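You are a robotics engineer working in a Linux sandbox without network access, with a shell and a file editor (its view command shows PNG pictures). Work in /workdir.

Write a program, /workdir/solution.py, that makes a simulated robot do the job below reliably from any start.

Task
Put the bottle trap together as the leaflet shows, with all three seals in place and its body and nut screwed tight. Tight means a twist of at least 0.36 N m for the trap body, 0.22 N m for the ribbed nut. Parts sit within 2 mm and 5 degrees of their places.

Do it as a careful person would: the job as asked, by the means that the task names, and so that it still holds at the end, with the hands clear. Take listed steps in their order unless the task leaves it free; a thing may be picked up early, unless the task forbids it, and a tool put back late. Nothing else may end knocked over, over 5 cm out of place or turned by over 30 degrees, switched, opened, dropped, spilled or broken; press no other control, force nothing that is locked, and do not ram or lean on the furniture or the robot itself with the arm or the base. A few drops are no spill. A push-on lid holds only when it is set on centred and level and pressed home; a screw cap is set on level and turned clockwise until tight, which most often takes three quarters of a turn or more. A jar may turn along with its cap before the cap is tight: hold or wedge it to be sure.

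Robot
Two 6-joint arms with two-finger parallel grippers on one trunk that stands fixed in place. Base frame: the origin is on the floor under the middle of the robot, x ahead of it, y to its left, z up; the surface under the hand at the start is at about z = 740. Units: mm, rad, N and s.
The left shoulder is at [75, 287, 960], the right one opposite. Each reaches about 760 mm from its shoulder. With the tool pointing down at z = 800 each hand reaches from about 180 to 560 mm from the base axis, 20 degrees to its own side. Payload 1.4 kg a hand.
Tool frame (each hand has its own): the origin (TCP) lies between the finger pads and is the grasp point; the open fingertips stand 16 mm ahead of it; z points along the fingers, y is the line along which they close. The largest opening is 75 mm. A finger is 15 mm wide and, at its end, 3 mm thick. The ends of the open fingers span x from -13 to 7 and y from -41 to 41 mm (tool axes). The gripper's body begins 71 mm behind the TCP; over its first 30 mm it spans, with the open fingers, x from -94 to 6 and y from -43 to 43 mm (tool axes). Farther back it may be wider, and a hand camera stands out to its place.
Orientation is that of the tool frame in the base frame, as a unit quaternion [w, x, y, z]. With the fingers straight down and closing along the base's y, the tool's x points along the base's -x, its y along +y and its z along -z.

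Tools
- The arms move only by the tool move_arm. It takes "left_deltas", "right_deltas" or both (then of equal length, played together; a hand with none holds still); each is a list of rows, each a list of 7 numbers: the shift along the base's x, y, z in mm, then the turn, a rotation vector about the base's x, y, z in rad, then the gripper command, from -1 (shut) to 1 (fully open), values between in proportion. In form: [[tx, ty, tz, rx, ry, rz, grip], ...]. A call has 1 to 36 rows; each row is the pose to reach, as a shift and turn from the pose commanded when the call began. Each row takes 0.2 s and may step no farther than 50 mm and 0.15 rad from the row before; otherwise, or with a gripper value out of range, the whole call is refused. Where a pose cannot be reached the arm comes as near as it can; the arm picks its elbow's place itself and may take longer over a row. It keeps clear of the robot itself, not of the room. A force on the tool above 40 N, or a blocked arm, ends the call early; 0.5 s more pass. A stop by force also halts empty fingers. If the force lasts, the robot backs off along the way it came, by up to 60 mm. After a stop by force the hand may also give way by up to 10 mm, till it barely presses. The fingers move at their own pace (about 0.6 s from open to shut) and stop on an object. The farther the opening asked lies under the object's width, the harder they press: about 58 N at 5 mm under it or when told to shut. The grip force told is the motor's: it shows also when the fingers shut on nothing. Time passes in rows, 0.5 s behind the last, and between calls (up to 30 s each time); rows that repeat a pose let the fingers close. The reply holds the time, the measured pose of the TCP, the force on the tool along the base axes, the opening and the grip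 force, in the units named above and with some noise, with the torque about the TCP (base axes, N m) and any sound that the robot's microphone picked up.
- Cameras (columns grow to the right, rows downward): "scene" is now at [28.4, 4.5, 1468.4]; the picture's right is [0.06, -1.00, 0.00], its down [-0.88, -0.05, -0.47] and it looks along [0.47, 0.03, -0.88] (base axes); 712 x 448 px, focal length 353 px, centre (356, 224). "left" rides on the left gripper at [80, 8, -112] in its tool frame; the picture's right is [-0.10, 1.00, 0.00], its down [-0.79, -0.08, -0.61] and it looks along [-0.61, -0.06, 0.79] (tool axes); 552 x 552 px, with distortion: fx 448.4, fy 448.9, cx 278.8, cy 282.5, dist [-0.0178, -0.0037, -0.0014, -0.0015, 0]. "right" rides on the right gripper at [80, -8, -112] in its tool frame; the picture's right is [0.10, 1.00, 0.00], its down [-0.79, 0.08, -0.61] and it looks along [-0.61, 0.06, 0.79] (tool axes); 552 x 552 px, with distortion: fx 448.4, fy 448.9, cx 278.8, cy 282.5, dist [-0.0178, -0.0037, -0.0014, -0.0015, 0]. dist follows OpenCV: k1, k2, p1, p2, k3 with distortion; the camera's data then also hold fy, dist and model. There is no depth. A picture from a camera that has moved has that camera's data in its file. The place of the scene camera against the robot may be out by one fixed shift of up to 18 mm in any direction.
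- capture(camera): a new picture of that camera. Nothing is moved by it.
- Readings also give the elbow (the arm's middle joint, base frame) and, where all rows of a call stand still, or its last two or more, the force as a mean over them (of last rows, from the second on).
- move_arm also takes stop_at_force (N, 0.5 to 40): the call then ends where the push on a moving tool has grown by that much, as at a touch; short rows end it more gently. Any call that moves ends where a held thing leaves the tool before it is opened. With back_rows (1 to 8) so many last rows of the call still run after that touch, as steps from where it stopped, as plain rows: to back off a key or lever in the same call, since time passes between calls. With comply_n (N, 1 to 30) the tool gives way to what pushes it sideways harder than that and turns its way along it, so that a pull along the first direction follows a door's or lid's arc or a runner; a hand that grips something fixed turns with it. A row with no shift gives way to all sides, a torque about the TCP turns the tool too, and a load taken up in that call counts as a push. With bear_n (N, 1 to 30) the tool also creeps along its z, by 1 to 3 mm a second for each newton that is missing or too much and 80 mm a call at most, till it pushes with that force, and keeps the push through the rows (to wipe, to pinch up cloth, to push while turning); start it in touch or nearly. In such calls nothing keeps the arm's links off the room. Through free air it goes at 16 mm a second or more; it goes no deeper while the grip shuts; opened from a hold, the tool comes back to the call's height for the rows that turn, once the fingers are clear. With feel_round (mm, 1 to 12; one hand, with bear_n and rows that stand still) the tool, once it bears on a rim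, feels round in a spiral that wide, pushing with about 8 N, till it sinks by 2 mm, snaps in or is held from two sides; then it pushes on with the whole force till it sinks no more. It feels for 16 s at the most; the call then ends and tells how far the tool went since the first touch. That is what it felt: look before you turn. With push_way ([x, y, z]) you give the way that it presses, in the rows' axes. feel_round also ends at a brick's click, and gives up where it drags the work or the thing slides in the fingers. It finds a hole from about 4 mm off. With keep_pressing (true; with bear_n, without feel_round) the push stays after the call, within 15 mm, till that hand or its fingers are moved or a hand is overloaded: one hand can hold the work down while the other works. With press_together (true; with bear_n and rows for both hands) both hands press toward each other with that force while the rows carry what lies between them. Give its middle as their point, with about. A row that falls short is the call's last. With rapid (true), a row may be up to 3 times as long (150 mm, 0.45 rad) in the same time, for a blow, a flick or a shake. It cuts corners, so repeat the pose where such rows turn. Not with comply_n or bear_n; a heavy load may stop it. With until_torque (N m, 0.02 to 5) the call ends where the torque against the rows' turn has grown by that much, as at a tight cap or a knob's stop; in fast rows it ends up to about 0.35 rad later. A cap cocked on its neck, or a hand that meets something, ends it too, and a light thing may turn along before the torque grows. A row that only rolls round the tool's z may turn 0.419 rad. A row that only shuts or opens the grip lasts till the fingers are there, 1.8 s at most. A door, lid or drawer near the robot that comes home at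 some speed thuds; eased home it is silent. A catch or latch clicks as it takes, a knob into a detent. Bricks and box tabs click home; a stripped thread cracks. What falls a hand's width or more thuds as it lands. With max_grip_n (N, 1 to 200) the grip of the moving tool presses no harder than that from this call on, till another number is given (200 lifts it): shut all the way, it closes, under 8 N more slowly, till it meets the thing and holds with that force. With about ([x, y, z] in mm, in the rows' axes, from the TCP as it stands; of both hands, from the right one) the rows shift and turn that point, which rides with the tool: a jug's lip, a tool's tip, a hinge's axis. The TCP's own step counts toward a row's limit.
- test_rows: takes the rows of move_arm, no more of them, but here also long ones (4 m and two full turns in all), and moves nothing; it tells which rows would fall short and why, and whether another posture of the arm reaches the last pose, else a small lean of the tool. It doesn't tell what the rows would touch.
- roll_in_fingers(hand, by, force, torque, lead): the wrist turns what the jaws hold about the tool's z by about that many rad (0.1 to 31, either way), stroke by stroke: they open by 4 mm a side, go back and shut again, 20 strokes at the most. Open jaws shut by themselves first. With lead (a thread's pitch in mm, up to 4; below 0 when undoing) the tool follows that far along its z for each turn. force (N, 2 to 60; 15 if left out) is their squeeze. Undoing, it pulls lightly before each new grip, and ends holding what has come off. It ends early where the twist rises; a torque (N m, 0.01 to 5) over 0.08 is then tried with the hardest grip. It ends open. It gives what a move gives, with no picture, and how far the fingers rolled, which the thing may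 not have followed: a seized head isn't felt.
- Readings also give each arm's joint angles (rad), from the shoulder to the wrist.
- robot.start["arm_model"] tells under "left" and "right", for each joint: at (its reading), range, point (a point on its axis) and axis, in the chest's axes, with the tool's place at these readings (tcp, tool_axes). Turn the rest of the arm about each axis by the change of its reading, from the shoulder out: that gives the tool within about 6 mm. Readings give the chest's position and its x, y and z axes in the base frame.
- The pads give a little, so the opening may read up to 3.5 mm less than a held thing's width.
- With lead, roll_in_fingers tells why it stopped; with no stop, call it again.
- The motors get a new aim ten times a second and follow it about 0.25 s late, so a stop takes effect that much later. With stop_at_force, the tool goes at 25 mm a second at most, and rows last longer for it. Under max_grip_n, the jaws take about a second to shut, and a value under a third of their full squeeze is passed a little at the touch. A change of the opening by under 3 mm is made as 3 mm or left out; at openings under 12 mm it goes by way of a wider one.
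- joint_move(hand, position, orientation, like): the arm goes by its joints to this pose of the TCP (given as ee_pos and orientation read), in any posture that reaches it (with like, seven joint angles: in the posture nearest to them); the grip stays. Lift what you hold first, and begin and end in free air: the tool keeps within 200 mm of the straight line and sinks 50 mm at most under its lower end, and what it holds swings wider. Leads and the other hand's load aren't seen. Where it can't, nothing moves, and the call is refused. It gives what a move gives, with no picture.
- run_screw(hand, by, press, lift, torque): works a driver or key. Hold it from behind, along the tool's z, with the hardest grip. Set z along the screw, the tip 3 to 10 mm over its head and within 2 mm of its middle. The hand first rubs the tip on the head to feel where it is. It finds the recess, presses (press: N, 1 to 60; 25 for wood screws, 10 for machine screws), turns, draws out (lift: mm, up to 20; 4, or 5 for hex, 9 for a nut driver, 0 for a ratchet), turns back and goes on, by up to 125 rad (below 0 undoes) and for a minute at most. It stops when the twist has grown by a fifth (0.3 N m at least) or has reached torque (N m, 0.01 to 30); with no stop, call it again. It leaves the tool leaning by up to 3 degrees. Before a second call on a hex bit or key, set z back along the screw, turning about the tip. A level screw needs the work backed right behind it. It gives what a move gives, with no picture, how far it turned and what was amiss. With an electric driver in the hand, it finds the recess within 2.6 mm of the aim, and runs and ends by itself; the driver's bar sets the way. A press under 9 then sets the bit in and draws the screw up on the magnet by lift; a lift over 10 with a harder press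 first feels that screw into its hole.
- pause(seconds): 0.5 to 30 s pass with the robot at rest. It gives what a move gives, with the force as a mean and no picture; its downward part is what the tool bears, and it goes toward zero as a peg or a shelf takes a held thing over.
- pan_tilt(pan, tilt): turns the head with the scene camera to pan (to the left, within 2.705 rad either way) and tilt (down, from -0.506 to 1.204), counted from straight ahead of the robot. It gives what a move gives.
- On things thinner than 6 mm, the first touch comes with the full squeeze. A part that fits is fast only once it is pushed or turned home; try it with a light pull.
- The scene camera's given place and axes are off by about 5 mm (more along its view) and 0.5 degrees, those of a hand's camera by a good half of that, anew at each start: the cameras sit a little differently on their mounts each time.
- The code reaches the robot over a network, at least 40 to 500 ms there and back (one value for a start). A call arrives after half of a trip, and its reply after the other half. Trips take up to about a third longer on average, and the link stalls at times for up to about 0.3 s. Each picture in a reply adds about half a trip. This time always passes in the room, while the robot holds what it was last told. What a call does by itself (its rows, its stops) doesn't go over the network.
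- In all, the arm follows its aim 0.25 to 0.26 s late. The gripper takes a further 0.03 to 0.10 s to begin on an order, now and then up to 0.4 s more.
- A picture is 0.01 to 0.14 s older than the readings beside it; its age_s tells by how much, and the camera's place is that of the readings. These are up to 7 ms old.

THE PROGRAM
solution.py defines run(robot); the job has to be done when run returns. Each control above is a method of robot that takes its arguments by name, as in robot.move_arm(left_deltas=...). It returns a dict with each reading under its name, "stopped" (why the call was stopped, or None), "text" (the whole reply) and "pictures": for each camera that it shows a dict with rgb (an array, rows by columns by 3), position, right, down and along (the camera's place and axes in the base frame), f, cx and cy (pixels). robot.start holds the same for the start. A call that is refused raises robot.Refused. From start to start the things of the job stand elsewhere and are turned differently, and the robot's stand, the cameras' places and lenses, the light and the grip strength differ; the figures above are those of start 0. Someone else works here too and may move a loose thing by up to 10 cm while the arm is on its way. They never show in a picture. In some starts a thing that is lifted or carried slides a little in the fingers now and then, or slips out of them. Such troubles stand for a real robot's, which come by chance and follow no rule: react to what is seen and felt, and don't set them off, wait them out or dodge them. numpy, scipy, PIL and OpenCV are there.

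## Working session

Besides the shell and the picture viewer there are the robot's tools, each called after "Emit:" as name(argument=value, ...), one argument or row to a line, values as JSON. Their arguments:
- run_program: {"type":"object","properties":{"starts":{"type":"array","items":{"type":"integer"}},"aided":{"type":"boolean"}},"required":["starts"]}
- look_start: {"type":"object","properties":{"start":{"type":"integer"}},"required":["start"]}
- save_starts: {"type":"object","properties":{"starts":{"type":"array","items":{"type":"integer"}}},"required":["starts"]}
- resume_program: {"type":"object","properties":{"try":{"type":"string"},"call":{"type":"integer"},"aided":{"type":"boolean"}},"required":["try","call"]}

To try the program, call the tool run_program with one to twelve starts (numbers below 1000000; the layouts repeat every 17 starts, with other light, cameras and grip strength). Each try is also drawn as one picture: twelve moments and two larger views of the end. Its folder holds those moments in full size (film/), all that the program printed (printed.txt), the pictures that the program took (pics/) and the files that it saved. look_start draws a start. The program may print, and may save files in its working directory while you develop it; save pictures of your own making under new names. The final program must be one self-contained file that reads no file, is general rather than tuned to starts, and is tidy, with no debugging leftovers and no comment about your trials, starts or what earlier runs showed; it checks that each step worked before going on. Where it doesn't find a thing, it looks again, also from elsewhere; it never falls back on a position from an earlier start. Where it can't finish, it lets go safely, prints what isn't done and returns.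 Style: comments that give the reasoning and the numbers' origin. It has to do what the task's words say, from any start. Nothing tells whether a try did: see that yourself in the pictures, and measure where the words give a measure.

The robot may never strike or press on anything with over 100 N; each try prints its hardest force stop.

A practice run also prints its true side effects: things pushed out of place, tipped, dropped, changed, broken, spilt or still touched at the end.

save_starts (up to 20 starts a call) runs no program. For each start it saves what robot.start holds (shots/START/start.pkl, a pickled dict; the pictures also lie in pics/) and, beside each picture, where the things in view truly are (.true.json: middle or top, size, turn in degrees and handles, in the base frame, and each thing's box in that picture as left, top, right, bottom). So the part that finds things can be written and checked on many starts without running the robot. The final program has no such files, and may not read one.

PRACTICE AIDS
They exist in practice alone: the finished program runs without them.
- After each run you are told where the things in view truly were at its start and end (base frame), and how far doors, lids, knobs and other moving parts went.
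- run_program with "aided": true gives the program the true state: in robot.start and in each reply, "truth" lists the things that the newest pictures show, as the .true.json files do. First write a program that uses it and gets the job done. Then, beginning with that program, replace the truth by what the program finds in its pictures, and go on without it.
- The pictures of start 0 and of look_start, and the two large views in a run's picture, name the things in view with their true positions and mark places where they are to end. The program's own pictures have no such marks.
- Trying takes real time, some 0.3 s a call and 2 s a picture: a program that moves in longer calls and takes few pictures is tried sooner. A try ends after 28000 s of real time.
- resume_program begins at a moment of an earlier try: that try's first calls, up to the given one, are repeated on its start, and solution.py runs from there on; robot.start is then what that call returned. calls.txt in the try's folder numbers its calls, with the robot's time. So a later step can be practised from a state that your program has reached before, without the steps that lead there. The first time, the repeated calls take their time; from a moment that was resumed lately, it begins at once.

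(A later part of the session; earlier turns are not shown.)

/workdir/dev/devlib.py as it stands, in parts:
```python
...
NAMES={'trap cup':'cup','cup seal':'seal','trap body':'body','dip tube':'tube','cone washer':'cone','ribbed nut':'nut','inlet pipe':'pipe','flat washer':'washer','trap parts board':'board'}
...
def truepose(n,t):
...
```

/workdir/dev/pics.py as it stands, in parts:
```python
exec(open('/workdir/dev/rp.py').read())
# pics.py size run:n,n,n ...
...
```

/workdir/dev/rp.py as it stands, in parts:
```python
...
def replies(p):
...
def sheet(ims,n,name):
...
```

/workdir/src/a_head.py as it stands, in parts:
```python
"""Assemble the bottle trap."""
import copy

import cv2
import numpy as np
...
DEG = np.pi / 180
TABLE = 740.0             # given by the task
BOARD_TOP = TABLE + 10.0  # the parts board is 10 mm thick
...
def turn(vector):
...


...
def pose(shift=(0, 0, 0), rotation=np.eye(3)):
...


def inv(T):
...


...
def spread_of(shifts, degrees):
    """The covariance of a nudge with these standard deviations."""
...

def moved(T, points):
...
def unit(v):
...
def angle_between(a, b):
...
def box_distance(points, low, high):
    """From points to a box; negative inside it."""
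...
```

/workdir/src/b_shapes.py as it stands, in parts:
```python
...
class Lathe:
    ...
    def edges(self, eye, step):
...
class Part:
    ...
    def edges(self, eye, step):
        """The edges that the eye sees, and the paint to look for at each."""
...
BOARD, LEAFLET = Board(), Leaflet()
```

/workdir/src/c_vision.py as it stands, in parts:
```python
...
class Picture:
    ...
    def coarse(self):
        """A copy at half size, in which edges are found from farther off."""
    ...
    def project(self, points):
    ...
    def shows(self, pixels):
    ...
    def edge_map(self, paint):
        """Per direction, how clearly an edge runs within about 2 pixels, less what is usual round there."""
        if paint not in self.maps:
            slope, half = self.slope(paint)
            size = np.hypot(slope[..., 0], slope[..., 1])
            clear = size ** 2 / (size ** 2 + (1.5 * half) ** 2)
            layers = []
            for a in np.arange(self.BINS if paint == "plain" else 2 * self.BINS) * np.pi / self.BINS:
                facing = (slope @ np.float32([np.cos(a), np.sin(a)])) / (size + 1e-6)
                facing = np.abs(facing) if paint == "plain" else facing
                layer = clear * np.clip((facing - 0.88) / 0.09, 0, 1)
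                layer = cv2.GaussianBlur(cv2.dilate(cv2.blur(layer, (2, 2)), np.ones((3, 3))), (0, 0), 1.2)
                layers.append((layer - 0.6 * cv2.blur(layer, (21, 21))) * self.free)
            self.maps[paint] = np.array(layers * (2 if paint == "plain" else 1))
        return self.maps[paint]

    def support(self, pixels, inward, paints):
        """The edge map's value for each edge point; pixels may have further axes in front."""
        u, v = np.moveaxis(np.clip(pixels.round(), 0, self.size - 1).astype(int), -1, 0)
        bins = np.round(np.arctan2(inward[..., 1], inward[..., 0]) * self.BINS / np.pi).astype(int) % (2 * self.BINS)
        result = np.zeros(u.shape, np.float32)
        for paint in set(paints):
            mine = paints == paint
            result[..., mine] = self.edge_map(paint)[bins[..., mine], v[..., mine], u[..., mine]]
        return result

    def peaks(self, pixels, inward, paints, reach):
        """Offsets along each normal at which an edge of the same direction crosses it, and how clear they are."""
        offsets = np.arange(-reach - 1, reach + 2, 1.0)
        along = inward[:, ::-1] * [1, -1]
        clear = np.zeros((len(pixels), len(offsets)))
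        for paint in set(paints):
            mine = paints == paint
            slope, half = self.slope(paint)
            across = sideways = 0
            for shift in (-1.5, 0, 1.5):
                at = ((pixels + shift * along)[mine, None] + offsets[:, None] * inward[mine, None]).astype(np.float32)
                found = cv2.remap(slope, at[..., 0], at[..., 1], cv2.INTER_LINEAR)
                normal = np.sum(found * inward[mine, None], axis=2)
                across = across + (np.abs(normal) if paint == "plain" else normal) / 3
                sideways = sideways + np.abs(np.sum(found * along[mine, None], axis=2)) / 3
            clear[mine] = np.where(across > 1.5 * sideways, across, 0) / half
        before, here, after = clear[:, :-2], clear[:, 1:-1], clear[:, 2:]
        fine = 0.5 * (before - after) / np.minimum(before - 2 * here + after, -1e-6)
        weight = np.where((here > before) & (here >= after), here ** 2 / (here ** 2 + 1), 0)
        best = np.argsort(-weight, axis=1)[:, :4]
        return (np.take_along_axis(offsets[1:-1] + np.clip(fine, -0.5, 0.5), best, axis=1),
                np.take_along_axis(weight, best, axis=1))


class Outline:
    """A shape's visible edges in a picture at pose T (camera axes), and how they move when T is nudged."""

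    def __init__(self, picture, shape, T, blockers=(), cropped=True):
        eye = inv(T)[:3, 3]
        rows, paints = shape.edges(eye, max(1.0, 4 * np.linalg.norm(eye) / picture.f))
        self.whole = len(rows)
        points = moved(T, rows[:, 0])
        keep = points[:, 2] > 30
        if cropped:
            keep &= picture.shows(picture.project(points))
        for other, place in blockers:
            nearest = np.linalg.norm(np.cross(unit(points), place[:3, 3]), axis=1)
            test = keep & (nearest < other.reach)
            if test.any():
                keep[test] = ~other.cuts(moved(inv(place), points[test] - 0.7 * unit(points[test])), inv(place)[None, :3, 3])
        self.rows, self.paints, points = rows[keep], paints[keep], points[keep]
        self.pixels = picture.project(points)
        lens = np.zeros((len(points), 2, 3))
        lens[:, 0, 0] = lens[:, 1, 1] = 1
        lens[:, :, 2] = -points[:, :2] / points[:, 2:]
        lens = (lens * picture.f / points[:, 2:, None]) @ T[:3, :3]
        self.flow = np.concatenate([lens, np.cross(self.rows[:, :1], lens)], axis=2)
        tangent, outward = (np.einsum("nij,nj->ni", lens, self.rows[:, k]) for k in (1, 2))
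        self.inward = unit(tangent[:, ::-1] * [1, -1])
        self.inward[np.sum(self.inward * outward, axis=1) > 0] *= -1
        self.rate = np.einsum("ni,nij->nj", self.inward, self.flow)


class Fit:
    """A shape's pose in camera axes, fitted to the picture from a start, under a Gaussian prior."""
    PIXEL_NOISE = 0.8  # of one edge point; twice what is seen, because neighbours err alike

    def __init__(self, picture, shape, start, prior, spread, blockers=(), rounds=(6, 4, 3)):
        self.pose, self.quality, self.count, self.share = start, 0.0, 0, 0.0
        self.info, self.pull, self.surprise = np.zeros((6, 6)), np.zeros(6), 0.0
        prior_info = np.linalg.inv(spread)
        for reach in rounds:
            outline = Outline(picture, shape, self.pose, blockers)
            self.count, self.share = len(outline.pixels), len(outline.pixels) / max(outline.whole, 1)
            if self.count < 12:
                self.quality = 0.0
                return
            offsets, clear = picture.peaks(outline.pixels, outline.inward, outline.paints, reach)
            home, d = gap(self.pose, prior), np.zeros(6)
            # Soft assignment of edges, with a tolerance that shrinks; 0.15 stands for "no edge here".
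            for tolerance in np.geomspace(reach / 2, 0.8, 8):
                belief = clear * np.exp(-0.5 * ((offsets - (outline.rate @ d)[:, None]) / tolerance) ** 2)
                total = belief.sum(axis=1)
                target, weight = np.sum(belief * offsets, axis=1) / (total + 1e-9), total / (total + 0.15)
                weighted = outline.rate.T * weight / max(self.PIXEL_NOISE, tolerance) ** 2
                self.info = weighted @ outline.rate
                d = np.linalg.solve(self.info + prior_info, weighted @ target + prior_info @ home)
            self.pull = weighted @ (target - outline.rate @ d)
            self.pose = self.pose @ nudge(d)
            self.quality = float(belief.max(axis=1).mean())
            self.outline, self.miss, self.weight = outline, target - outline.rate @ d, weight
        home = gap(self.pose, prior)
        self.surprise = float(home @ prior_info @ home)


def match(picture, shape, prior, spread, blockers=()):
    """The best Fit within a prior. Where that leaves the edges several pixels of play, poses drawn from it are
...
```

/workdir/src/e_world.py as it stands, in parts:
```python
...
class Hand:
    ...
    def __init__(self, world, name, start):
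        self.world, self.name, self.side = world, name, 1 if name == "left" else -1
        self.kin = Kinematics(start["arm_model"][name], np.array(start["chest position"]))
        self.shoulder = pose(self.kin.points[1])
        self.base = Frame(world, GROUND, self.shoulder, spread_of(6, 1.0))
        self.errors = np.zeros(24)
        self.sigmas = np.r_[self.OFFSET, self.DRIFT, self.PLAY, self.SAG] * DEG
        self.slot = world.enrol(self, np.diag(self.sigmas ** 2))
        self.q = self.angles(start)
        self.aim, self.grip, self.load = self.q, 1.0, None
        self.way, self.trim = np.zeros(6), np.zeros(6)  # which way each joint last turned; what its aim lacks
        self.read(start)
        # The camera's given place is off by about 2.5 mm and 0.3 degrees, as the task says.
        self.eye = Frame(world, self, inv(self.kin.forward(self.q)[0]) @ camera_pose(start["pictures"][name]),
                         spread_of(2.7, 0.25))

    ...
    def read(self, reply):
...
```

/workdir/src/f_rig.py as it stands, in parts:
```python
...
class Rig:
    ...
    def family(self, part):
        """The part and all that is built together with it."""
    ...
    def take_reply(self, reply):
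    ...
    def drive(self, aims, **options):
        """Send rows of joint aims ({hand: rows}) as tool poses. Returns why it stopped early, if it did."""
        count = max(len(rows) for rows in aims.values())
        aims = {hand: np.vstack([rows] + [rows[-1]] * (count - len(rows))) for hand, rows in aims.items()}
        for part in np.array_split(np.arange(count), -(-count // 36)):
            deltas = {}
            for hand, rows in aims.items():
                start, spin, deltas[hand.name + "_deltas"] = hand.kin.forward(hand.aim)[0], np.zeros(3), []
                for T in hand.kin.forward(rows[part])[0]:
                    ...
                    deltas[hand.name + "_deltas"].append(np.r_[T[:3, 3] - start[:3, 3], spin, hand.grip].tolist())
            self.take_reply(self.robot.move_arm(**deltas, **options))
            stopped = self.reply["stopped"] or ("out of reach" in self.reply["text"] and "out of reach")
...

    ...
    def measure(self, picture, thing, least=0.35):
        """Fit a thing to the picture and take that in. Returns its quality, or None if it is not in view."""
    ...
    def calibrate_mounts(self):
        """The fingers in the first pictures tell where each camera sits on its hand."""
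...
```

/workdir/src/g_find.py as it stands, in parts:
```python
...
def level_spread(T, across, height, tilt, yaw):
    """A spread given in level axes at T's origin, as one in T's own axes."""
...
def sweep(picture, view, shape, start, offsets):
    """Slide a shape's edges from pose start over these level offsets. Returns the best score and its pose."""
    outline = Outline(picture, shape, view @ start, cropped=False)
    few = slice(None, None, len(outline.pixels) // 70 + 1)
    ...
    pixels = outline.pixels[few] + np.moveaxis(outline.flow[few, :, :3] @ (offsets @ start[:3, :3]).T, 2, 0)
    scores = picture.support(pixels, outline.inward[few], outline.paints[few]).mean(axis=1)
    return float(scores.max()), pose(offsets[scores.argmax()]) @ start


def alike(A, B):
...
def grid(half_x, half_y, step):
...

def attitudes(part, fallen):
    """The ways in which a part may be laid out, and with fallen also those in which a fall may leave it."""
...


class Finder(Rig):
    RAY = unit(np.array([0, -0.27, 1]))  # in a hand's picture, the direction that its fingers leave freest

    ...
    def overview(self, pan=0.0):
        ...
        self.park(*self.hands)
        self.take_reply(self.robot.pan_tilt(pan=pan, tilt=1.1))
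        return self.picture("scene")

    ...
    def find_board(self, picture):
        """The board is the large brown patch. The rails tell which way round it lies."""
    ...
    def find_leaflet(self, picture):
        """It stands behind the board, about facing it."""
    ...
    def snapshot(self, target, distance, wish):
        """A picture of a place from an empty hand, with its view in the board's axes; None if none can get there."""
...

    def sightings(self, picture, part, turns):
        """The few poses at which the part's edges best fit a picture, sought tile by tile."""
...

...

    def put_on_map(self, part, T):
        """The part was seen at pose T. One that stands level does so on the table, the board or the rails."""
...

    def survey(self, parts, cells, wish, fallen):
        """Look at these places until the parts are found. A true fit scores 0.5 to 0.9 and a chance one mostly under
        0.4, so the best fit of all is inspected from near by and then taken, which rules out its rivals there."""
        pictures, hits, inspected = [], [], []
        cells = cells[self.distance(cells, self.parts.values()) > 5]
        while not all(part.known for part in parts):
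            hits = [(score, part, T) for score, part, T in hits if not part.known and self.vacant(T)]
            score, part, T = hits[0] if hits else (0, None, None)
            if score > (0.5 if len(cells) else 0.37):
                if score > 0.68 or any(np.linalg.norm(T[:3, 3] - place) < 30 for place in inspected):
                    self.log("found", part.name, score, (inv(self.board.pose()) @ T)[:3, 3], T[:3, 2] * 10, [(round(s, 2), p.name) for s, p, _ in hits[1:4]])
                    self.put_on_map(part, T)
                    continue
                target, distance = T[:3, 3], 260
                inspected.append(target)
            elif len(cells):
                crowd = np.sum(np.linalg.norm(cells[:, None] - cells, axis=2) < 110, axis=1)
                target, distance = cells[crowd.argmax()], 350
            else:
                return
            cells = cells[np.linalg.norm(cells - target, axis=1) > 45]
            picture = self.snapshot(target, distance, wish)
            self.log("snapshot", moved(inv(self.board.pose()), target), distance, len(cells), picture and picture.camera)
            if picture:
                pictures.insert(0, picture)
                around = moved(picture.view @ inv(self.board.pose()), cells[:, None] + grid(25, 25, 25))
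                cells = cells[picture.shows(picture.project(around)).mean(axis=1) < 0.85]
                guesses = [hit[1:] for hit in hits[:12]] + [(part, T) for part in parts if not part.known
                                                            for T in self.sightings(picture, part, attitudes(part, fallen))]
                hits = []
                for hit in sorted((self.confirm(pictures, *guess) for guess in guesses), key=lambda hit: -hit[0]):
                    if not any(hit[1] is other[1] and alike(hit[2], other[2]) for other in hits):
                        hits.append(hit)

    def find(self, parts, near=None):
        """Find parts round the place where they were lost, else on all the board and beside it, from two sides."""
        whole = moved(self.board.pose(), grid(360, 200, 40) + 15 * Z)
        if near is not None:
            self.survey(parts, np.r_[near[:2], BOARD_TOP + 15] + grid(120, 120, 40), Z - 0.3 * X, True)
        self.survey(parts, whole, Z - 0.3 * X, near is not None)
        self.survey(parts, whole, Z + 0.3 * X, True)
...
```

View /workdir/pics/a.png

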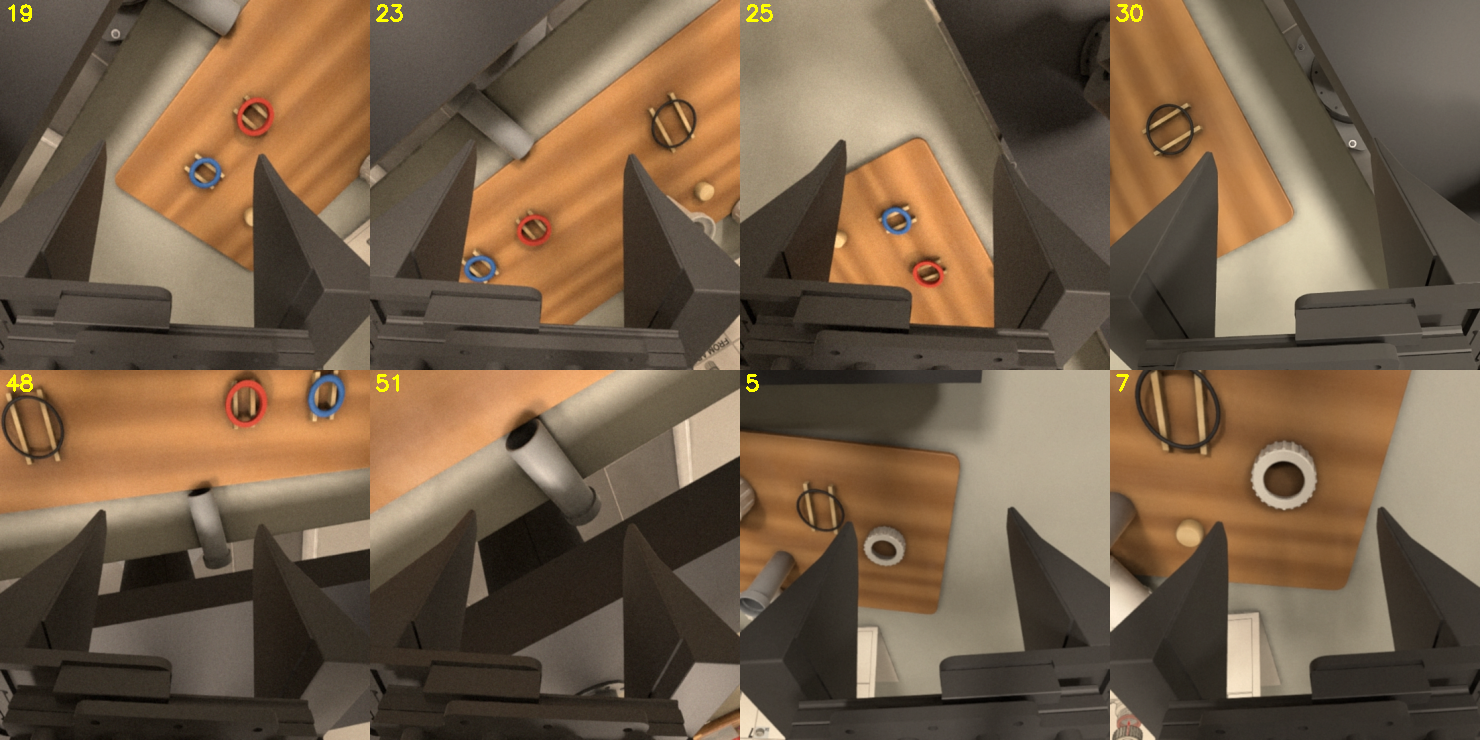

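```bash
cd /workdir; python - <<'E'
s=open('src/a_head.py').read()
s=s.replace("import copy\n","import copy\nimport functools\n")
open('src/a_head.py','w').write(s)

s=open('src/c_vision.py').read()
s=s.replace('''                layers.append((layer - 0.6 * cv2.blur(layer, (21, 21))) * self.free)
            self.maps[paint] = np.array(layers * (2 if paint == "plain" else 1))
''','''                layers.append(np.int8(100 * (layer - 0.6 * cv2.blur(layer, (21, 21))) * self.free))
            self.maps[paint] = np.array(layers)
''').replace('''"""Per direction, how clearly an edge runs within about 2 pixels, less what is usual round there."""''','''"""Per direction, how clearly (in %) an edge runs within about 2 pixels, less what is usual round there."""''')
i=s.index('    def support'); j=s.index('    def peaks')
s=s[:i]+'''    def support(self, pixels, inward, paints):
        """The edge map's value for each edge point; pixels may have further axes in front."""
        u, v = (np.clip(pixels[..., k] + 0.5, 0, self.size[k] - 1).astype(np.int32) for k in (0, 1))
        bins = np.round(np.arctan2(inward[:, 1], inward[:, 0]) * self.BINS / np.pi).astype(int)
        result = np.zeros(u.shape, np.float32)
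        for paint in set(paints):
            mine, layers = paints == paint, self.edge_map(paint)
            result[..., mine] = layers[bins[mine] % len(layers), v[..., mine], u[..., mine]]
        return result / 100

'''+s[j:]
s=s.replace('''class Outline:
    """A shape's''','''@functools.lru_cache(maxsize=600)
def edges_from(shape, direction, distance, focal_length):
    """Edges hardly change with the eye's place, so they are worked out once for each rounded one."""
    return shape.edges(unit(np.array(direction, float)) * distance, max(1.0, 4 * distance / focal_length))


class Outline:
    """A shape's''')
s=s.replace('''    def __init__(self, picture, shape, T, blockers=(), cropped=True):
        eye = inv(T)[:3, 3]
        rows, paints = shape.edges(eye, max(1.0, 4 * np.linalg.norm(eye) / picture.f))
        self.whole = len(rows)
        points = moved(T, rows[:, 0])
        keep = points[:, 2] > 30
        if cropped:
''','''    def __init__(self, picture, shape, T, blockers=(), rough=False):
        eye = inv(T)[:3, 3]
        distance = 400.0 if rough else 1.08 ** round(np.log(np.linalg.norm(eye)) / np.log(1.08))
        rows, paints = edges_from(shape, tuple(np.round(unit(eye) * (5 if rough else 30))), distance, round(picture.f))
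        self.whole = len(rows)
        points = moved(T, rows[:, 0])
        keep = points[:, 2] > 30
        if not rough:
''')
s=s.replace('''        self.rate = np.einsum("ni,nij->nj", self.inward, self.flow)
''','''        self.rate = np.einsum("ni,nij->nj", self.inward, self.flow)
        self.lengthwise = np.abs(self.rows[:, 1, 2]) > 0.5


def balanced(values, lengthwise):
    """The mean over a part's edge points, marked down if only its sides fit, as any two straight lines would."""
    mean = values.mean(axis=-1)
    return mean if lengthwise.all() else np.minimum(mean, 0.3 * mean + 0.7 * values[..., ~lengthwise].mean(axis=-1))
''')
s=s.replace("self.quality = float(belief.max(axis=1).mean())\n            self.outline, self.miss, self.weight = outline, target - outline.rate @ d, weight\n",
"self.quality = float(belief.max(axis=1).mean())\n            self.likeness = float(balanced(belief.max(axis=1), outline.lengthwise))\n")
s=s.replace("self.pose, self.quality, self.count, self.share = start, 0.0, 0, 0.0","self.pose, self.quality, self.likeness, self.count, self.share = start, 0.0, 0.0, 0, 0.0")
s=s.replace("                self.quality = 0.0\n","                self.quality = self.likeness = 0.0\n")
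open('src/c_vision.py','w').write(s)

s=open('src/g_find.py').read()
s=s.replace("outline = Outline(picture, shape, view @ start, cropped=False)","outline = Outline(picture, shape, view @ start, rough=True)")
s=s.replace("    scores = picture.support(pixels, outline.inward[few], outline.paints[few]).mean(axis=1)\n","    scores = balanced(picture.support(pixels, outline.inward[few], outline.paints[few]), outline.lengthwise[few])\n")
i=s.index('    def sightings'); j=s.index('    def put_on_map')
s=s[:i]+'''    def sightings(self, picture, part, turns, tiles):
        """The few poses at which the part's edges best fit a picture, sought tile by tile."""
        view, skin = picture.view @ inv(self.board.pose()), self.skin(self.family(part), part)
        corners = picture.project(moved(view, tiles[:, None] + grid(30, 30, 30) + 15 * Z))
        found = [sweep(picture.coarse(), view, part.shape, pose(tile - (skin @ R[2]).min() * Z, R), TILE)
                 for tile in tiles[picture.shows(corners).any(axis=1)] for R in turns]
        chosen = []
        for score, T in sorted(found, key=lambda hit: -hit[0]):
            if len(chosen) < 3 and score > 0.12 and not any(alike(T, other) for other in chosen) and self.vacant(part, T):
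                chosen.append(T)
        # The two ends of a lying part look much the same from afar.
        return chosen + [T @ pose(rotation=turn(X * np.pi)) for T in chosen[:1] if abs(T[2, 2]) < 0.5]

    def vacant(self, part, T):
        """Whether the part could be at this pose, for all that is known to be there already."""
        return (self.leaflet.shape.distance(moved(inv(self.leaflet.pose()) @ T, part.shape.skin)).min() > -12
                and self.distance(T[None, :3, 3], self.parts.values())[0] > -3
                and not any(other.known and np.linalg.norm((other.pose() - T)[:3, 3]) < 30
                            for other in self.parts.values()))

    def test(self, guess, picture, fresh):
        """Fit a guess to one more picture."""
        view = picture.view @ inv(self.board.pose())
        shape, T, blockers = guess.part.shape, view @ guess.pose, self.blockers(view, guess.part)
        spread = guess.spread + spread_of(1.0, 1.0)
        fit = match(picture, shape, T, spread, blockers) if fresh else Fit(picture, shape, T, T, spread, blockers, (8, 4))
        if fit.share > 0.3:
            guess.fits.append((fit.likeness, fit.share))
            if fit.quality > 0.35:
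                guess.pose, guess.spread = inv(view) @ fit.pose, np.linalg.inv(np.linalg.inv(guess.spread) + fit.info)

'''+s[j:]
i=s.index('    def survey'); j=s.index('    def find(self')
s=s[:i]+'''    def survey(self, parts, cells, wish, fallen):
        """Look at these places until the parts are found. A true fit scores 0.45 to 0.9 and a chance one mostly under
        0.4, so the best fit of all is inspected from near by and then taken, which rules out its rivals there."""
        pictures, guesses, inspected = [], [], []
        tiles = grid(540, 360, 90)
        tiles[box_distance(tiles[:, :2], -BOARD.HALF, BOARD.HALF) > 0, 2] = TABLE - BOARD_TOP
        tiles, cells = moved(self.board.pose(), tiles), cells[self.distance(cells, self.parts.values()) > 5]
        tiles = tiles[np.abs(tiles[:, None] - cells)[..., :2].max(axis=2).min(axis=1) < 45]
        while not all(part.known for part in parts):
            guesses = [guess for guess in guesses if not guess.part.known and self.vacant(guess.part, guess.pose)]
            best = max(guesses, key=Guess.score, default=None)
            if best and best.score() > (0.47 if len(cells) else 0.35):
                target, distance = best.pose[:3, 3], 260
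                if best.score() > 0.7 or any(np.linalg.norm(target - place) < 30 for place in inspected):
                    self.log("found", best.part.name, best.score(), (inv(self.board.pose()) @ best.pose)[:3, 3], best.pose[:3, 2] * 10, [(round(g.score(), 2), g.part.name) for g in guesses[:4] if g is not best])
                    self.put_on_map(best.part, best.pose)
                    continue
                inspected.append(target)
            elif len(cells):
                crowd = np.sum(np.linalg.norm(cells[:, None] - cells, axis=2) < 110, axis=1)
                target, distance = cells[crowd.argmax()], 370
            else:
                return
            cells = cells[np.linalg.norm(cells - target, axis=1) > 45]
            picture = self.snapshot(target, distance, wish)
            self.log("snapshot", moved(inv(self.board.pose()), target), distance, len(cells), picture and picture.camera)
            if picture:
                around = moved(picture.view @ inv(self.board.pose()), cells[:, None] + grid(25, 25, 25))
                cells = cells[picture.shows(picture.project(around)).mean(axis=1) < 0.85]
                guesses = self.revise(guesses, [picture] + pictures, parts, fallen, tiles)
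                pictures = [picture] + pictures[:5]

    def revise(self, guesses, pictures, parts, fallen, tiles):
        """The best guesses, once the first of these pictures has been taken into account."""
        new = [Guess(part, T) for part in parts if not part.known
               for T in self.sightings(pictures[0], part, attitudes(part, fallen), tiles)]
        for guess in guesses + new:
            self.test(guess, pictures[0], True)
        for guess in new:
            for picture in pictures[1:]:
                if guess.score() > 0.3:
                    self.test(guess, picture, False)
        pictures[0].maps, pictures[0].small = {}, None
        kept = []
        for guess in sorted(guesses + new, key=Guess.score, reverse=True):
            if guess.score() > 0.3 and not any(guess.part is old.part and alike(guess.pose, old.pose) for old in kept):
                kept.append(guess)
        return kept[:12]

'''+s[j:]
s=s.replace('''class Finder(Rig):''','''class Guess:
    """A pose at which a part may be, with how well and how much of it fitted in each picture."""

    def __init__(self, part, T):
        self.part, self.pose, self.spread, self.fits = part, T, level_spread(T, 4, 6, 5, 5), [(0.0, 0.01)]

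    def score(self):
        likeness, share = np.array(self.fits).T
        return float(likeness @ share / share.sum() * min(1, share.max() / 0.75))


class Finder(Rig):''')
s=s.replace('''def attitudes(part''','''TILE = grid(45, 45, 5)


def attitudes(part''')
open('src/g_find.py','w').write(s)
E
cat > dev/sv.py <<'E'
# offline survey replay
exec(open('/workdir/dev/rp.py').read())
def load(run,cls=None,upto=99):
    L=replies(run)
    class R:
        start=L[0][2]; Refused=Exception; n=0; t=0; t0=time.time()
    rig=(cls or Finder)(R); rig.calibrate_mounts(); pics=[]; truth={}
    for name,kw,r in L[:upto+1]:
        for t in r.get('truth',[]):
            if t['name'] in NAMES and NAMES[t['name']] not in truth: truth[NAMES[t['name']]]=t
        if name in('move_arm','pan_tilt'): rig.take_reply(r)
        if name=='capture':
            c=kw['camera']; R.capture=lambda camera:r; P=rig.picture(c)
            if c=='scene':
                rig.find_board(P); rig.find_leaflet(P); scene=P
            else:
                rig.measure(P,rig.board,.3); P.view=inv(P.eye.pose())@rig.board.pose(); P.maps={}; P.slopes={}; pics.append(P)
    B=inv(truepose('board',truth['board']))
    return rig,scene,pics,{n:B@truepose(n,t) for n,t in truth.items()}
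E
cat > dev/t31.py <<'E'
exec(open('/workdir/dev/sv.py').read())
import resource
for run in sys.argv[1:]:
    rig,scene,pics,TT=load(run,upto=31); B=rig.board.pose()
    tiles=grid(360,180,90); tiles[box_distance(tiles[:,:2],-BOARD.HALF,BOARD.HALF)>0,2]=-10; tiles=moved(B,tiles)
    for n in 'body cup tube pipe nut'.split():
        part=rig.parts[n]; t0=time.process_time(); G=[]; done=[]
        for P in pics:
            G=rig.revise(G,[P]+done,[part],False,tiles); done=[P]+done[:5]
        out=[]
        for g in G[:4]:
            L=inv(B)@g.pose; w=min(TT,key=lambda m:np.linalg.norm((TT[m]-L)[:3,3])); d=np.linalg.norm((TT[w]-L)[:3,3])
            out.append('%.2f %s %.0fmm %.0fdeg'%(g.score(),w if d<60 else '-',d,angle_between(TT[w][:3,2],L[:3,2])/DEG))
        print(run,n,'%.1fs'%(time.process_time()-t0),' | '.join(out[:4]))
print(resource.getrusage(0).ru_maxrss/1e3,edges_from.cache_info())
E
export OMP_NUM_THREADS=1 OPENBLAS_NUM_THREADS=1; (python dev/t31.py 008_start0 008_start2 026_start24 026_start19 > /tmp/a.txt &  python dev/t31.py 008_start3 008_start5 008_start7 008_start8 > /tmp/b.txt; wait); cat /tmp/a.txt /tmp/b.txt
```

```text
008_start0 body 5.3s 0.66 body 4mm 1deg | 0.45 body 7mm 168deg
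008_start0 cup 1.9s 0.71 cup 2mm 0deg | 0.42 seal 7mm 19deg | 0.39 seal 11mm 23deg | 0.38 seal 4mm 19deg
008_start0 tube 3.0s 0.53 tube 2mm 1deg | 0.53 pipe 10mm 10deg | 0.44 pipe 9mm 170deg | 0.39 pipe 10mm 172deg
008_start0 pipe 3.1s 0.78 pipe 3mm 6deg | 0.68 - 180mm 6deg | 0.49 pipe 12mm 169deg | 0.44 cup 12mm 2deg
008_start0 nut 1.3s 0.77 nut 3mm 25deg | 0.48 seal 13mm 26deg | 0.47 cone 10mm 7deg | 0.45 seal 9mm 1deg
008_start2 body 5.4s 0.53 body 5mm 1deg | 0.46 - 60mm 85deg | 0.38 washer 55mm 93deg | 0.37 body 11mm 177deg
008_start2 cup 2.3s 0.63 cup 4mm 0deg | 0.44 nut 2mm 17deg | 0.41 seal 5mm 23deg | 0.33 nut 34mm 18deg
008_start2 tube 2.5s 0.73 tube 1mm 0deg | 0.46 cup 32mm 95deg | 0.40 pipe 10mm 5deg | 0.37 washer 42mm 89deg
008_start2 pipe 2.7s 0.65 pipe 2mm 1deg | 0.46 - 215mm 85deg | 0.44 cup 11mm 5deg | 0.43 cup 40mm 91deg
008_start2 nut 1.3s 0.78 nut 1mm 1deg | 0.39 cone 8mm 11deg | 0.36 cone 15mm 20deg | 0.35 washer 10mm 26deg
026_start24 body 12.1s 0.65 body 2mm 1deg | 0.50 - 133mm 80deg | 0.48 - 119mm 96deg | 0.45 - 67mm 171deg
026_start24 cup 4.6s 0.68 cup 4mm 32deg
026_start24 tube 5.8s 0.48 tube 51mm 9deg | 0.37 - 85mm 153deg | 0.36 body 5mm 165deg | 0.36 tube 0mm 4deg
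026_start24 pipe 7.0s 0.65 pipe 2mm 1deg | 0.53 - 160mm 12deg | 0.39 body 12mm 180deg | 0.39 body 9mm 3deg
026_start24 nut 3.6s 0.71 nut 4mm 34deg | 0.47 cone 7mm 5deg | 0.42 nut 3mm 22deg | 0.40 seal 4mm 17deg
026_start19 body 6.5s 0.47 body 4mm 1deg
026_start19 cup 2.0s 0.63 cup 2mm 0deg | 0.36 seal 16mm 17deg | 0.36 nut 4mm 22deg
026_start19 tube 2.8s 0.63 tube 1mm 0deg | 0.32 washer 60mm 0deg
026_start19 pipe 2.7s 0.50 cup 8mm 6deg | 0.41 cup 23mm 3deg | 0.39 - 212mm 61deg | 0.33 body 17mm 6deg
026_start19 nut 1.1s 0.66 nut 0mm 0deg | 0.45 cone 12mm 11deg | 0.40 cone 13mm 20deg | 0.35 seal 2mm 25deg
304.812 CacheInfo(hits=55555, misses=8056, maxsize=600, currsize=600)
008_start3 body 5.8s 0.58 body 3mm 0deg | 0.48 - 64mm 86deg | 0.44 - 77mm 85deg | 0.35 - 67mm 86deg
008_start3 cup 2.2s 0.64 cup 6mm 1deg | 0.35 - 97mm 20deg | 0.35 seal 7mm 21deg | 0.34 washer 18mm 30deg
008_start3 tube 3.6s 0.48 cone 38mm 96deg | 0.48 tube 10mm 174deg | 0.41 washer 10mm 3deg | 0.41 seal 51mm 93deg
008_start3 pipe 3.4s 0.49 cup 11mm 2deg | 0.42 - 104mm 93deg | 0.38 seal 26mm 11deg | 0.34 - 129mm 93deg
008_start3 nut 1.6s 0.71 nut 3mm 0deg | 0.50 cone 11mm 3deg | 0.38 seal 5mm 5deg | 0.37 seal 19mm 23deg
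008_start5 body 5.5s 0.63 body 4mm 2deg | 0.45 - 115mm 85deg | 0.36 - 115mm 93deg | 0.36 body 4mm 171deg
008_start5 cup 2.0s 0.68 cup 5mm 3deg | 0.38 pipe 38mm 15deg | 0.37 seal 12mm 17deg | 0.35 - 109mm 10deg
008_start5 tube 3.2s 0.68 tube 3mm 175deg | 0.59 tube 12mm 13deg | 0.44 body 9mm 91deg | 0.37 pipe 5mm 4deg
008_start5 pipe 2.5s 0.67 pipe 1mm 0deg | 0.47 - 75mm 89deg | 0.40 - 74mm 91deg | 0.34 cup 32mm 10deg
008_start5 nut 1.2s 0.71 nut 2mm 1deg | 0.46 cone 8mm 4deg | 0.43 seal 5mm 24deg | 0.39 washer 17mm 19deg
008_start7 body 7.0s 0.66 body 3mm 1deg | 0.48 body 4mm 174deg | 0.34 body 19mm 179deg
008_start7 cup 2.4s 0.66 cup 3mm 32deg | 0.35 - 92mm 17deg | 0.34 seal 10mm 17deg | 0.33 seal 16mm 21deg
008_start7 tube 3.7s 0.57 tube 1mm 2deg | 0.43 pipe 5mm 3deg | 0.41 washer 44mm 81deg | 0.40 tube 10mm 173deg
008_start7 pipe 3.8s 0.58 pipe 2mm 0deg | 0.41 - 142mm 78deg | 0.31 cup 15mm 23deg | 0.30 washer 36mm 90deg
008_start7 nut 1.4s 0.67 nut 1mm 34deg | 0.49 cone 5mm 2deg | 0.41 seal 3mm 25deg | 0.40 washer 19mm 5deg
008_start8 body 8.0s 0.57 body 1mm 1deg | 0.49 - 68mm 88deg | 0.44 - 65mm 92deg | 0.36 - 112mm 91deg
008_start8 cup 2.5s 0.73 cup 5mm 1deg | 0.36 tube 29mm 28deg | 0.34 pipe 46mm 19deg | 0.32 seal 14mm 4deg
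008_start8 tube 3.7s 0.77 tube 1mm 0deg | 0.43 - 119mm 11deg | 0.33 cup 52mm 8deg | 0.32 seal 40mm 91deg
008_start8 pipe 3.7s 0.74 pipe 2mm 0deg | 0.50 cup 13mm 5deg | 0.45 tube 42mm 7deg | 0.39 - 126mm 3deg
008_start8 nut 1.9s 0.74 nut 1mm 0deg | 0.47 cup 23mm 27deg | 0.37 washer 10mm 19deg | 0.35 - 62mm 7deg
288.48 CacheInfo(hits=49229, misses=6642, maxsize=600, currsize=600)
```

```bash
cd /workdir; cat > dev/t33.py <<'E'
exec(open('/workdir/dev/sv.py').read())
ims=[]
for a in sys.argv[1:]:
    run,n=a.split(':')
    rig,scene,pics,TT=load(run,upto=31); B=rig.board.pose()
    tiles=grid(360,180,90); tiles[box_distance(tiles[:,:2],-BOARD.HALF,BOARD.HALF)>0,2]=-10; tiles=moved(B,tiles)
    part=rig.parts[n]; G=[]; done=[]
    for P in pics:
        G=rig.revise(G,[P]+done,[part],False,tiles); done=[P]+done[:5]
    for g in G[:2]:
        L=inv(B)@g.pose; w=min(TT,key=lambda m:np.linalg.norm((TT[m]-L)[:3,3])); d=np.linalg.norm((TT[w]-L)[:3,3])
        sk=moved(g.pose,part.shape.skin)
        print(run,n,'%.2f'%g.score(),w,'%.0f'%d,L[:3,3],L[:3,2]*10,'low %.0f'%rig.distance(sk).min(),np.round(np.array(g.fits[1:])*100).tolist())
        if d>20:
            P=max(pics,key=lambda P:(lambda f:f.quality*f.share)(Fit(P,part.shape,P.view@L,P.view@L,spread_of(2,2))))
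            im=np.clip(P.rgb*(170/np.percentile(P.rgb,90)),0,255).astype(np.uint8).copy(); px=Outline(P,part.shape,P.view@L).pixels
            for u,v in px: cv2.circle(im,(int(u+.5),int(v+.5)),1,(255,0,255),-1)
            c=np.clip(px.mean(0).astype(int),125,427); ims.append(im[c[1]-125:c[1]+125,c[0]-125:c[0]+125])
sheet(ims,4,'a.png')
E
export OMP_NUM_THREADS=1 OPENBLAS_NUM_THREADS=1; python dev/t33.py 008_start0:pipe 026_start24:pipe 026_start24:tube 026_start24:body 008_start3:body 008_start8:body 008_start5:pipe 008_start2:pipe
```

```text
008_start0 pipe 0.78 pipe 3 [ 173.2 -177.    10.5] [-0.1 -9.9  1.2] low 0 [[78.0, 100.0], [80.0, 58.0]]
008_start0 pipe 0.68 body 180 [-190.8 -232.7   -1.7] [ 0.9  9.9 -0.8] low -31 [[69.0, 92.0]]
026_start24 pipe 0.65 pipe 2 [-50.8  47.7  41.4] [-0.1  0.  10. ] low -0 [[65.0, 100.0], [62.0, 100.0], [78.0, 37.0]]
026_start24 pipe 0.53 tube 160 [ -97.5 -210.8   -5.8] [ 0.3 -9.9  1.4] low -21 [[54.0, 100.0]]
026_start24 tube 0.48 tube 51 [  11.2 -185.2   -9.9] [  0.3 -10.    0.2] low -17 [[48.0, 100.0]]
026_start24 tube 0.37 body 85 [-234.1  -24.4   11.8] [-9.9  0.7 -1.4] low -8 [[51.0, 87.0], [12.0, 48.0]]
026_start24 body 0.65 body 2 [-264.5   55.8   26.4] [ 9.3  3.7 -0.1] low -1 [[64.0, 100.0], [69.0, 100.0], [70.0, 38.0], [51.0, 39.0]]
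026_start24 body 0.50 seal 133 [-237.7  -99.9   29. ] [0.4 9.8 1.8] low -3 [[50.0, 87.0]]
008_start3 body 0.58 body 3 [-51.1 137.6  24.7] [ 9.5 -3.1 -0. ] low -3 [[58.0, 100.0], [58.0, 59.0]]
008_start3 body 0.48 washer 64 [232.8 -95.6  35.7] [-0.  10.   0.6] low 4 [[49.0, 100.0]]
008_start8 body 0.57 body 1 [-68.4 142.9  26.3] [-4.4 -8.8  1.7] low 1 [[56.0, 91.0], [58.0, 84.0]]
008_start8 body 0.49 washer 68 [238.5 -96.   35.5] [ 0.  10.   0.4] low 4 [[50.0, 100.0]]
008_start5 pipe 0.67 pipe 1 [  8.1 -89.   41.1] [ 0. -0. 10.] low -0 [[68.0, 100.0]]
008_start5 pipe 0.47 body 75 [-247.9   72.8    0.8] [-9.8  0.   2.1] low -13 [[51.0, 99.0], [42.0, 100.0]]
008_start2 pipe 0.65 pipe 2 [266.   66.7  42.1] [-0.1 -0.1 10. ] low 1 [[63.0, 93.0], [70.0, 55.0]]
008_start2 pipe 0.46 nut 215 [-225.   207.2    7.8] [9.9 0.8 0.9] low -1 [[52.0, 100.0], [38.0, 65.0]]
```

View /workdir/pics/a.png

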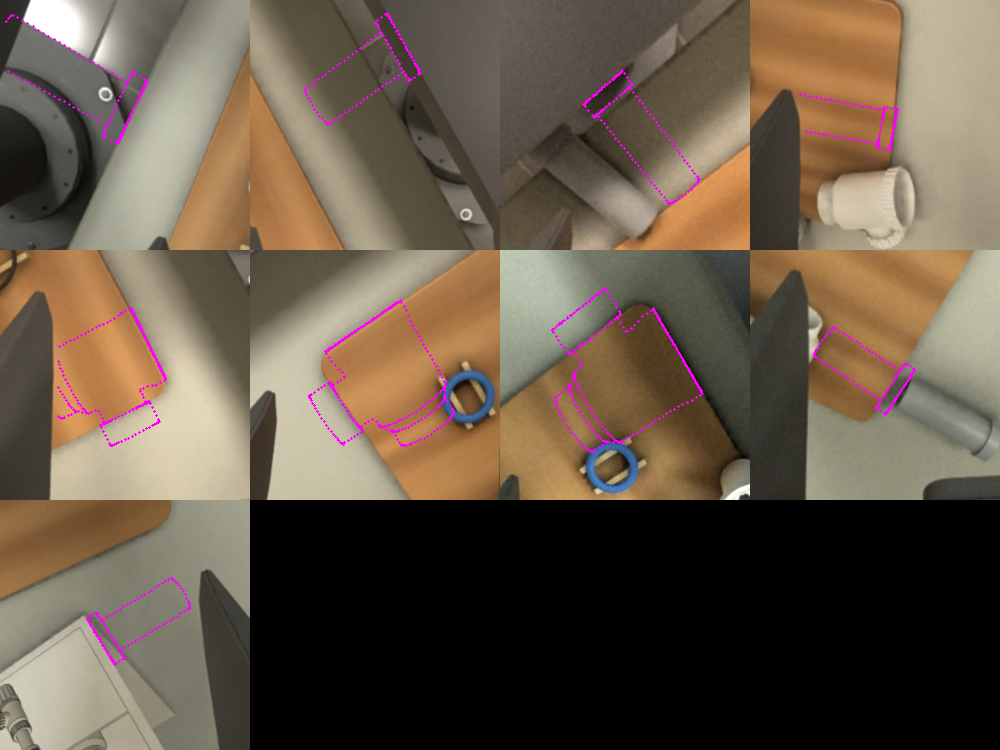

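```bash
cd /workdir; python - <<'E'
s=open('src/c_vision.py').read()
i=s.index('def balanced'); j=s.index('class Fit:')
s=s[:i]+'''def balanced(values, lengthwise):
    """The mean over a part's edge points, marked down if only its sides or only its rims fit, as straight lines do."""
    mean = values.mean(axis=-1)
    if min(lengthwise.mean(), 1 - lengthwise.mean()) < 0.1:
        return mean
    return 0.5 * mean + 0.5 * np.minimum(values[..., lengthwise].mean(axis=-1), values[..., ~lengthwise].mean(axis=-1))


'''+s[j:]
s=s.replace('''            self.likeness = float(balanced(belief.max(axis=1), outline.lengthwise))
''','''        # Bare wood inside the outline speaks against it: there red is over twice blue, on the plastic it is not.
        inside = np.clip(outline.pixels + 3 * outline.inward, 0, picture.size - 1).astype(int)
        red, _, blue = picture.rgb[inside[:, 1], inside[:, 0]].T
        wood = np.mean((red > 2 * blue + 8) & (outline.paints == "plain"))
        self.likeness = float(balanced(belief.max(axis=1), outline.lengthwise) * min(1, 1.25 - wood))
''')
open('src/c_vision.py','w').write(s)
s=open('src/g_find.py').read()
i=s.index('    def vacant'); j=s.index('    def test')
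s=s[:i]+'''    def vacant(self, part, T, sunk=9):
        """Whether the part could be at this pose, for all that is known to be there already."""
        return (self.distance(moved(T, part.shape.skin), [self.board, *self.parts.values()], stand=False).min() > -sunk
                and not any(other.known and np.linalg.norm((other.pose() - T)[:3, 3]) < 30
                            for other in self.parts.values()))

'''+s[j:]
open('src/g_find.py','w').write(s)
E
grep -n "stand" src/*.py | head -3; python - <<'E'
exec(open('/workdir/dev/rp.py').read())
for run,n in (('026_start24',51),('026_start24',23),('026_start24',48)):
    r=replies(run)[n][2]; d=list(r['pictures'].values())[0]; print(n,d['position'],d['along'])
E
grep -n "PLATE" -r dev/*.py | head
```

```text
src/a_head.py:64:    """The covariance of a nudge with these standard deviations."""
src/b_shapes.py:23:        """Points on the outer rims, which stand for the solid when it is carried."""
src/b_shapes.py:155:    """The A3 sheet, leaning back on its stand; origin on the table under the middle of its foot."""
51 [364.8 -96.3 960.2] [-0.8  0.2 -0.6]
23 [ 171.6  -54.8 1108.2] [ 0.4 -0.1 -0.9]
48 [ 345.5  -49.1 1107.1] [-0.5  0.  -0.9]
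```

```bash
cd /workdir; python - <<'E'
s=open('src/g_find.py').read()
i=s.index('    def vacant'); j=s.index('    def test')
s=s[:i]+'''    def vacant(self, part, T):
        """Whether the part could be at this pose, for all that is known to be there; depth is good to some 10 mm."""
        skin = moved(T, part.shape.skin)
        return (min(skin[:, 2].min() - TABLE, LEAFLET.distance(moved(inv(self.leaflet.pose()), skin)).min()) > -12
                and self.distance(T[None, :3, 3], self.parts.values())[0] > -3
                and not any(other.known and np.linalg.norm((other.pose() - T)[:3, 3]) < 30
                            for other in self.parts.values()))

'''+s[j:]
s=s.replace("            if guess.score() > 0.3 and not any(guess.part is old.part and alike(guess.pose, old.pose) for old in kept):\n","            if guess.score() > 0.3 and self.vacant(guess.part, guess.pose) and not any(\n                    guess.part is old.part and alike(guess.pose, old.pose) for old in kept):\n")
open('src/g_find.py','w').write(s)
E
export OMP_NUM_THREADS=1 OPENBLAS_NUM_THREADS=1; (python dev/t31.py 008_start0 008_start2 026_start24 026_start19 008_start10 > /tmp/a.txt &  python dev/t31.py 008_start3 008_start5 008_start7 008_start8 008_start6 > /tmp/b.txt; wait); cat /tmp/a.txt /tmp/b.txt | cut -c4-
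```

```text
_start0 body 6.8s 0.66 body 4mm 1deg | 0.45 body 7mm 168deg | 0.34 body 18mm 95deg
_start0 cup 1.7s 0.71 cup 2mm 0deg | 0.33 seal 19mm 16deg
_start0 tube 3.2s 0.54 tube 2mm 1deg | 0.53 pipe 10mm 10deg | 0.41 pipe 10mm 172deg
_start0 pipe 3.2s 0.79 pipe 3mm 6deg | 0.59 - 180mm 6deg | 0.43 cup 12mm 2deg | 0.42 pipe 12mm 169deg
_start0 nut 1.2s 0.77 nut 3mm 25deg | 0.50 seal 13mm 26deg | 0.46 seal 9mm 1deg | 0.41 nut 4mm 34deg
_start2 body 6.1s 0.54 body 4mm 1deg | 0.33 body 11mm 177deg
_start2 cup 1.6s 0.63 cup 4mm 0deg | 0.40 seal 5mm 23deg
_start2 tube 2.4s 0.74 tube 1mm 0deg | 0.42 pipe 10mm 5deg
_start2 pipe 2.5s 0.66 pipe 2mm 1deg | 0.44 cup 11mm 5deg | 0.40 seal 35mm 15deg | 0.39 nut 40mm 7deg
_start2 nut 1.2s 0.79 nut 1mm 1deg | 0.34 pipe 30mm 22deg | 0.33 washer 10mm 26deg
_start24 body 9.1s 0.65 body 2mm 1deg | 0.35 body 13mm 177deg | 0.34 body 12mm 173deg | 0.30 - 133mm 80deg
_start24 cup 3.1s 0.68 cup 4mm 32deg
_start24 tube 5.6s 0.38 tube 1mm 4deg | 0.37 pipe 2mm 1deg
_start24 pipe 6.2s 0.66 pipe 1mm 0deg | 0.30 body 5mm 179deg | 0.30 tube 10mm 3deg
_start24 nut 3.1s 0.71 nut 4mm 34deg | 0.44 nut 3mm 22deg | 0.35 washer 12mm 15deg | 0.33 cup 14mm 43deg
_start19 body 5.3s 0.47 body 4mm 1deg
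_start19 cup 1.8s 0.63 cup 2mm 0deg
_start19 tube 3.0s 0.64 tube 1mm 0deg
_start19 pipe 2.5s 0.51 cup 8mm 6deg | 0.41 cup 23mm 3deg
_start19 nut 1.5s 0.66 nut 0mm 0deg | 0.33 seal 5mm 20deg
_start10 body 6.0s 0.55 body 2mm 2deg | 0.33 body 11mm 174deg
_start10 cup 1.7s 0.69 cup 4mm 14deg | 0.35 cup 7mm 33deg | 0.31 pipe 18mm 18deg
_start10 tube 2.4s 0.68 tube 2mm 1deg | 0.47 pipe 18mm 10deg | 0.31 tube 38mm 0deg
_start10 pipe 2.4s 0.67 pipe 6mm 0deg | 0.31 seal 32mm 4deg
_start10 nut 1.4s 0.67 nut 1mm 1deg | 0.40 cup 11mm 13deg | 0.35 cup 24mm 42deg | 0.35 cup 11mm 36deg
.192 CacheInfo(hits=66197, misses=8281, maxsize=600, currsize=600)
_start3 body 5.7s 0.56 body 3mm 0deg | 0.35 - 64mm 86deg
_start3 cup 1.6s 0.64 cup 6mm 1deg | 0.31 seal 7mm 21deg
_start3 tube 2.9s 0.49 tube 10mm 174deg | 0.37 body 9mm 8deg | 0.34 - 74mm 13deg | 0.32 body 10mm 172deg
_start3 pipe 2.3s 0.40 cup 11mm 2deg | 0.35 tube 2mm 170deg | 0.33 seal 26mm 11deg
_start3 nut 1.1s 0.71 nut 3mm 0deg | 0.31 seal 19mm 23deg
_start5 body 6.2s 0.62 body 4mm 2deg | 0.37 body 4mm 171deg
_start5 cup 1.7s 0.68 cup 5mm 3deg
_start5 tube 2.6s 0.68 tube 3mm 175deg | 0.58 tube 12mm 13deg | 0.34 pipe 8mm 4deg
_start5 pipe 2.7s 0.68 pipe 1mm 0deg | 0.52 tube 22mm 14deg | 0.49 tube 5mm 165deg
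_start5 nut 1.2s 0.71 nut 2mm 1deg | 0.38 seal 5mm 24deg | 0.35 pipe 40mm 6deg
_start7 body 5.9s 0.67 body 3mm 1deg | 0.48 body 5mm 176deg | 0.31 tube 38mm 9deg
_start7 cup 1.7s 0.67 cup 3mm 32deg
_start7 tube 2.8s 0.57 tube 1mm 2deg | 0.43 pipe 5mm 3deg | 0.41 - 126mm 102deg | 0.39 - 128mm 78deg
_start7 pipe 2.6s 0.58 pipe 2mm 0deg | 0.36 body 15mm 2deg | 0.30 cup 15mm 23deg
_start7 nut 1.3s 0.67 nut 1mm 34deg | 0.38 nut 3mm 22deg | 0.35 seal 3mm 25deg | 0.32 cup 38mm 33deg
_start8 body 6.2s 0.57 body 1mm 1deg | 0.41 - 68mm 88deg | 0.33 body 5mm 174deg | 0.33 - 65mm 92deg
_start8 cup 1.7s 0.74 cup 5mm 1deg | 0.36 tube 29mm 28deg
_start8 tube 3.0s 0.78 tube 1mm 0deg | 0.31 - 68mm 4deg
_start8 pipe 3.4s 0.75 pipe 2mm 0deg | 0.46 cup 17mm 1deg
_start8 nut 1.6s 0.75 nut 2mm 1deg | 0.45 cup 19mm 18deg | 0.37 washer 10mm 19deg | 0.37 seal 14mm 22deg
_start6 body 5.3s 0.40 body 8mm 159deg | 0.34 body 11mm 15deg
_start6 cup 1.6s 0.66 cup 4mm 0deg | 0.40 pipe 36mm 0deg | 0.35 body 35mm 107deg
_start6 tube 2.6s 0.56 tube 1mm 1deg | 0.38 pipe 7mm 3deg | 0.35 body 10mm 86deg
_start6 pipe 2.6s 0.74 pipe 1mm 1deg | 0.46 cup 12mm 1deg | 0.31 seal 37mm 4deg
_start6 nut 1.7s 0.71 nut 3mm 31deg | 0.42 pipe 34mm 11deg | 0.32 nut 6mm 32deg | 0.31 nut 10mm 5deg
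.24 CacheInfo(hits=61355, misses=7492, maxsize=600, currsize=600)
```

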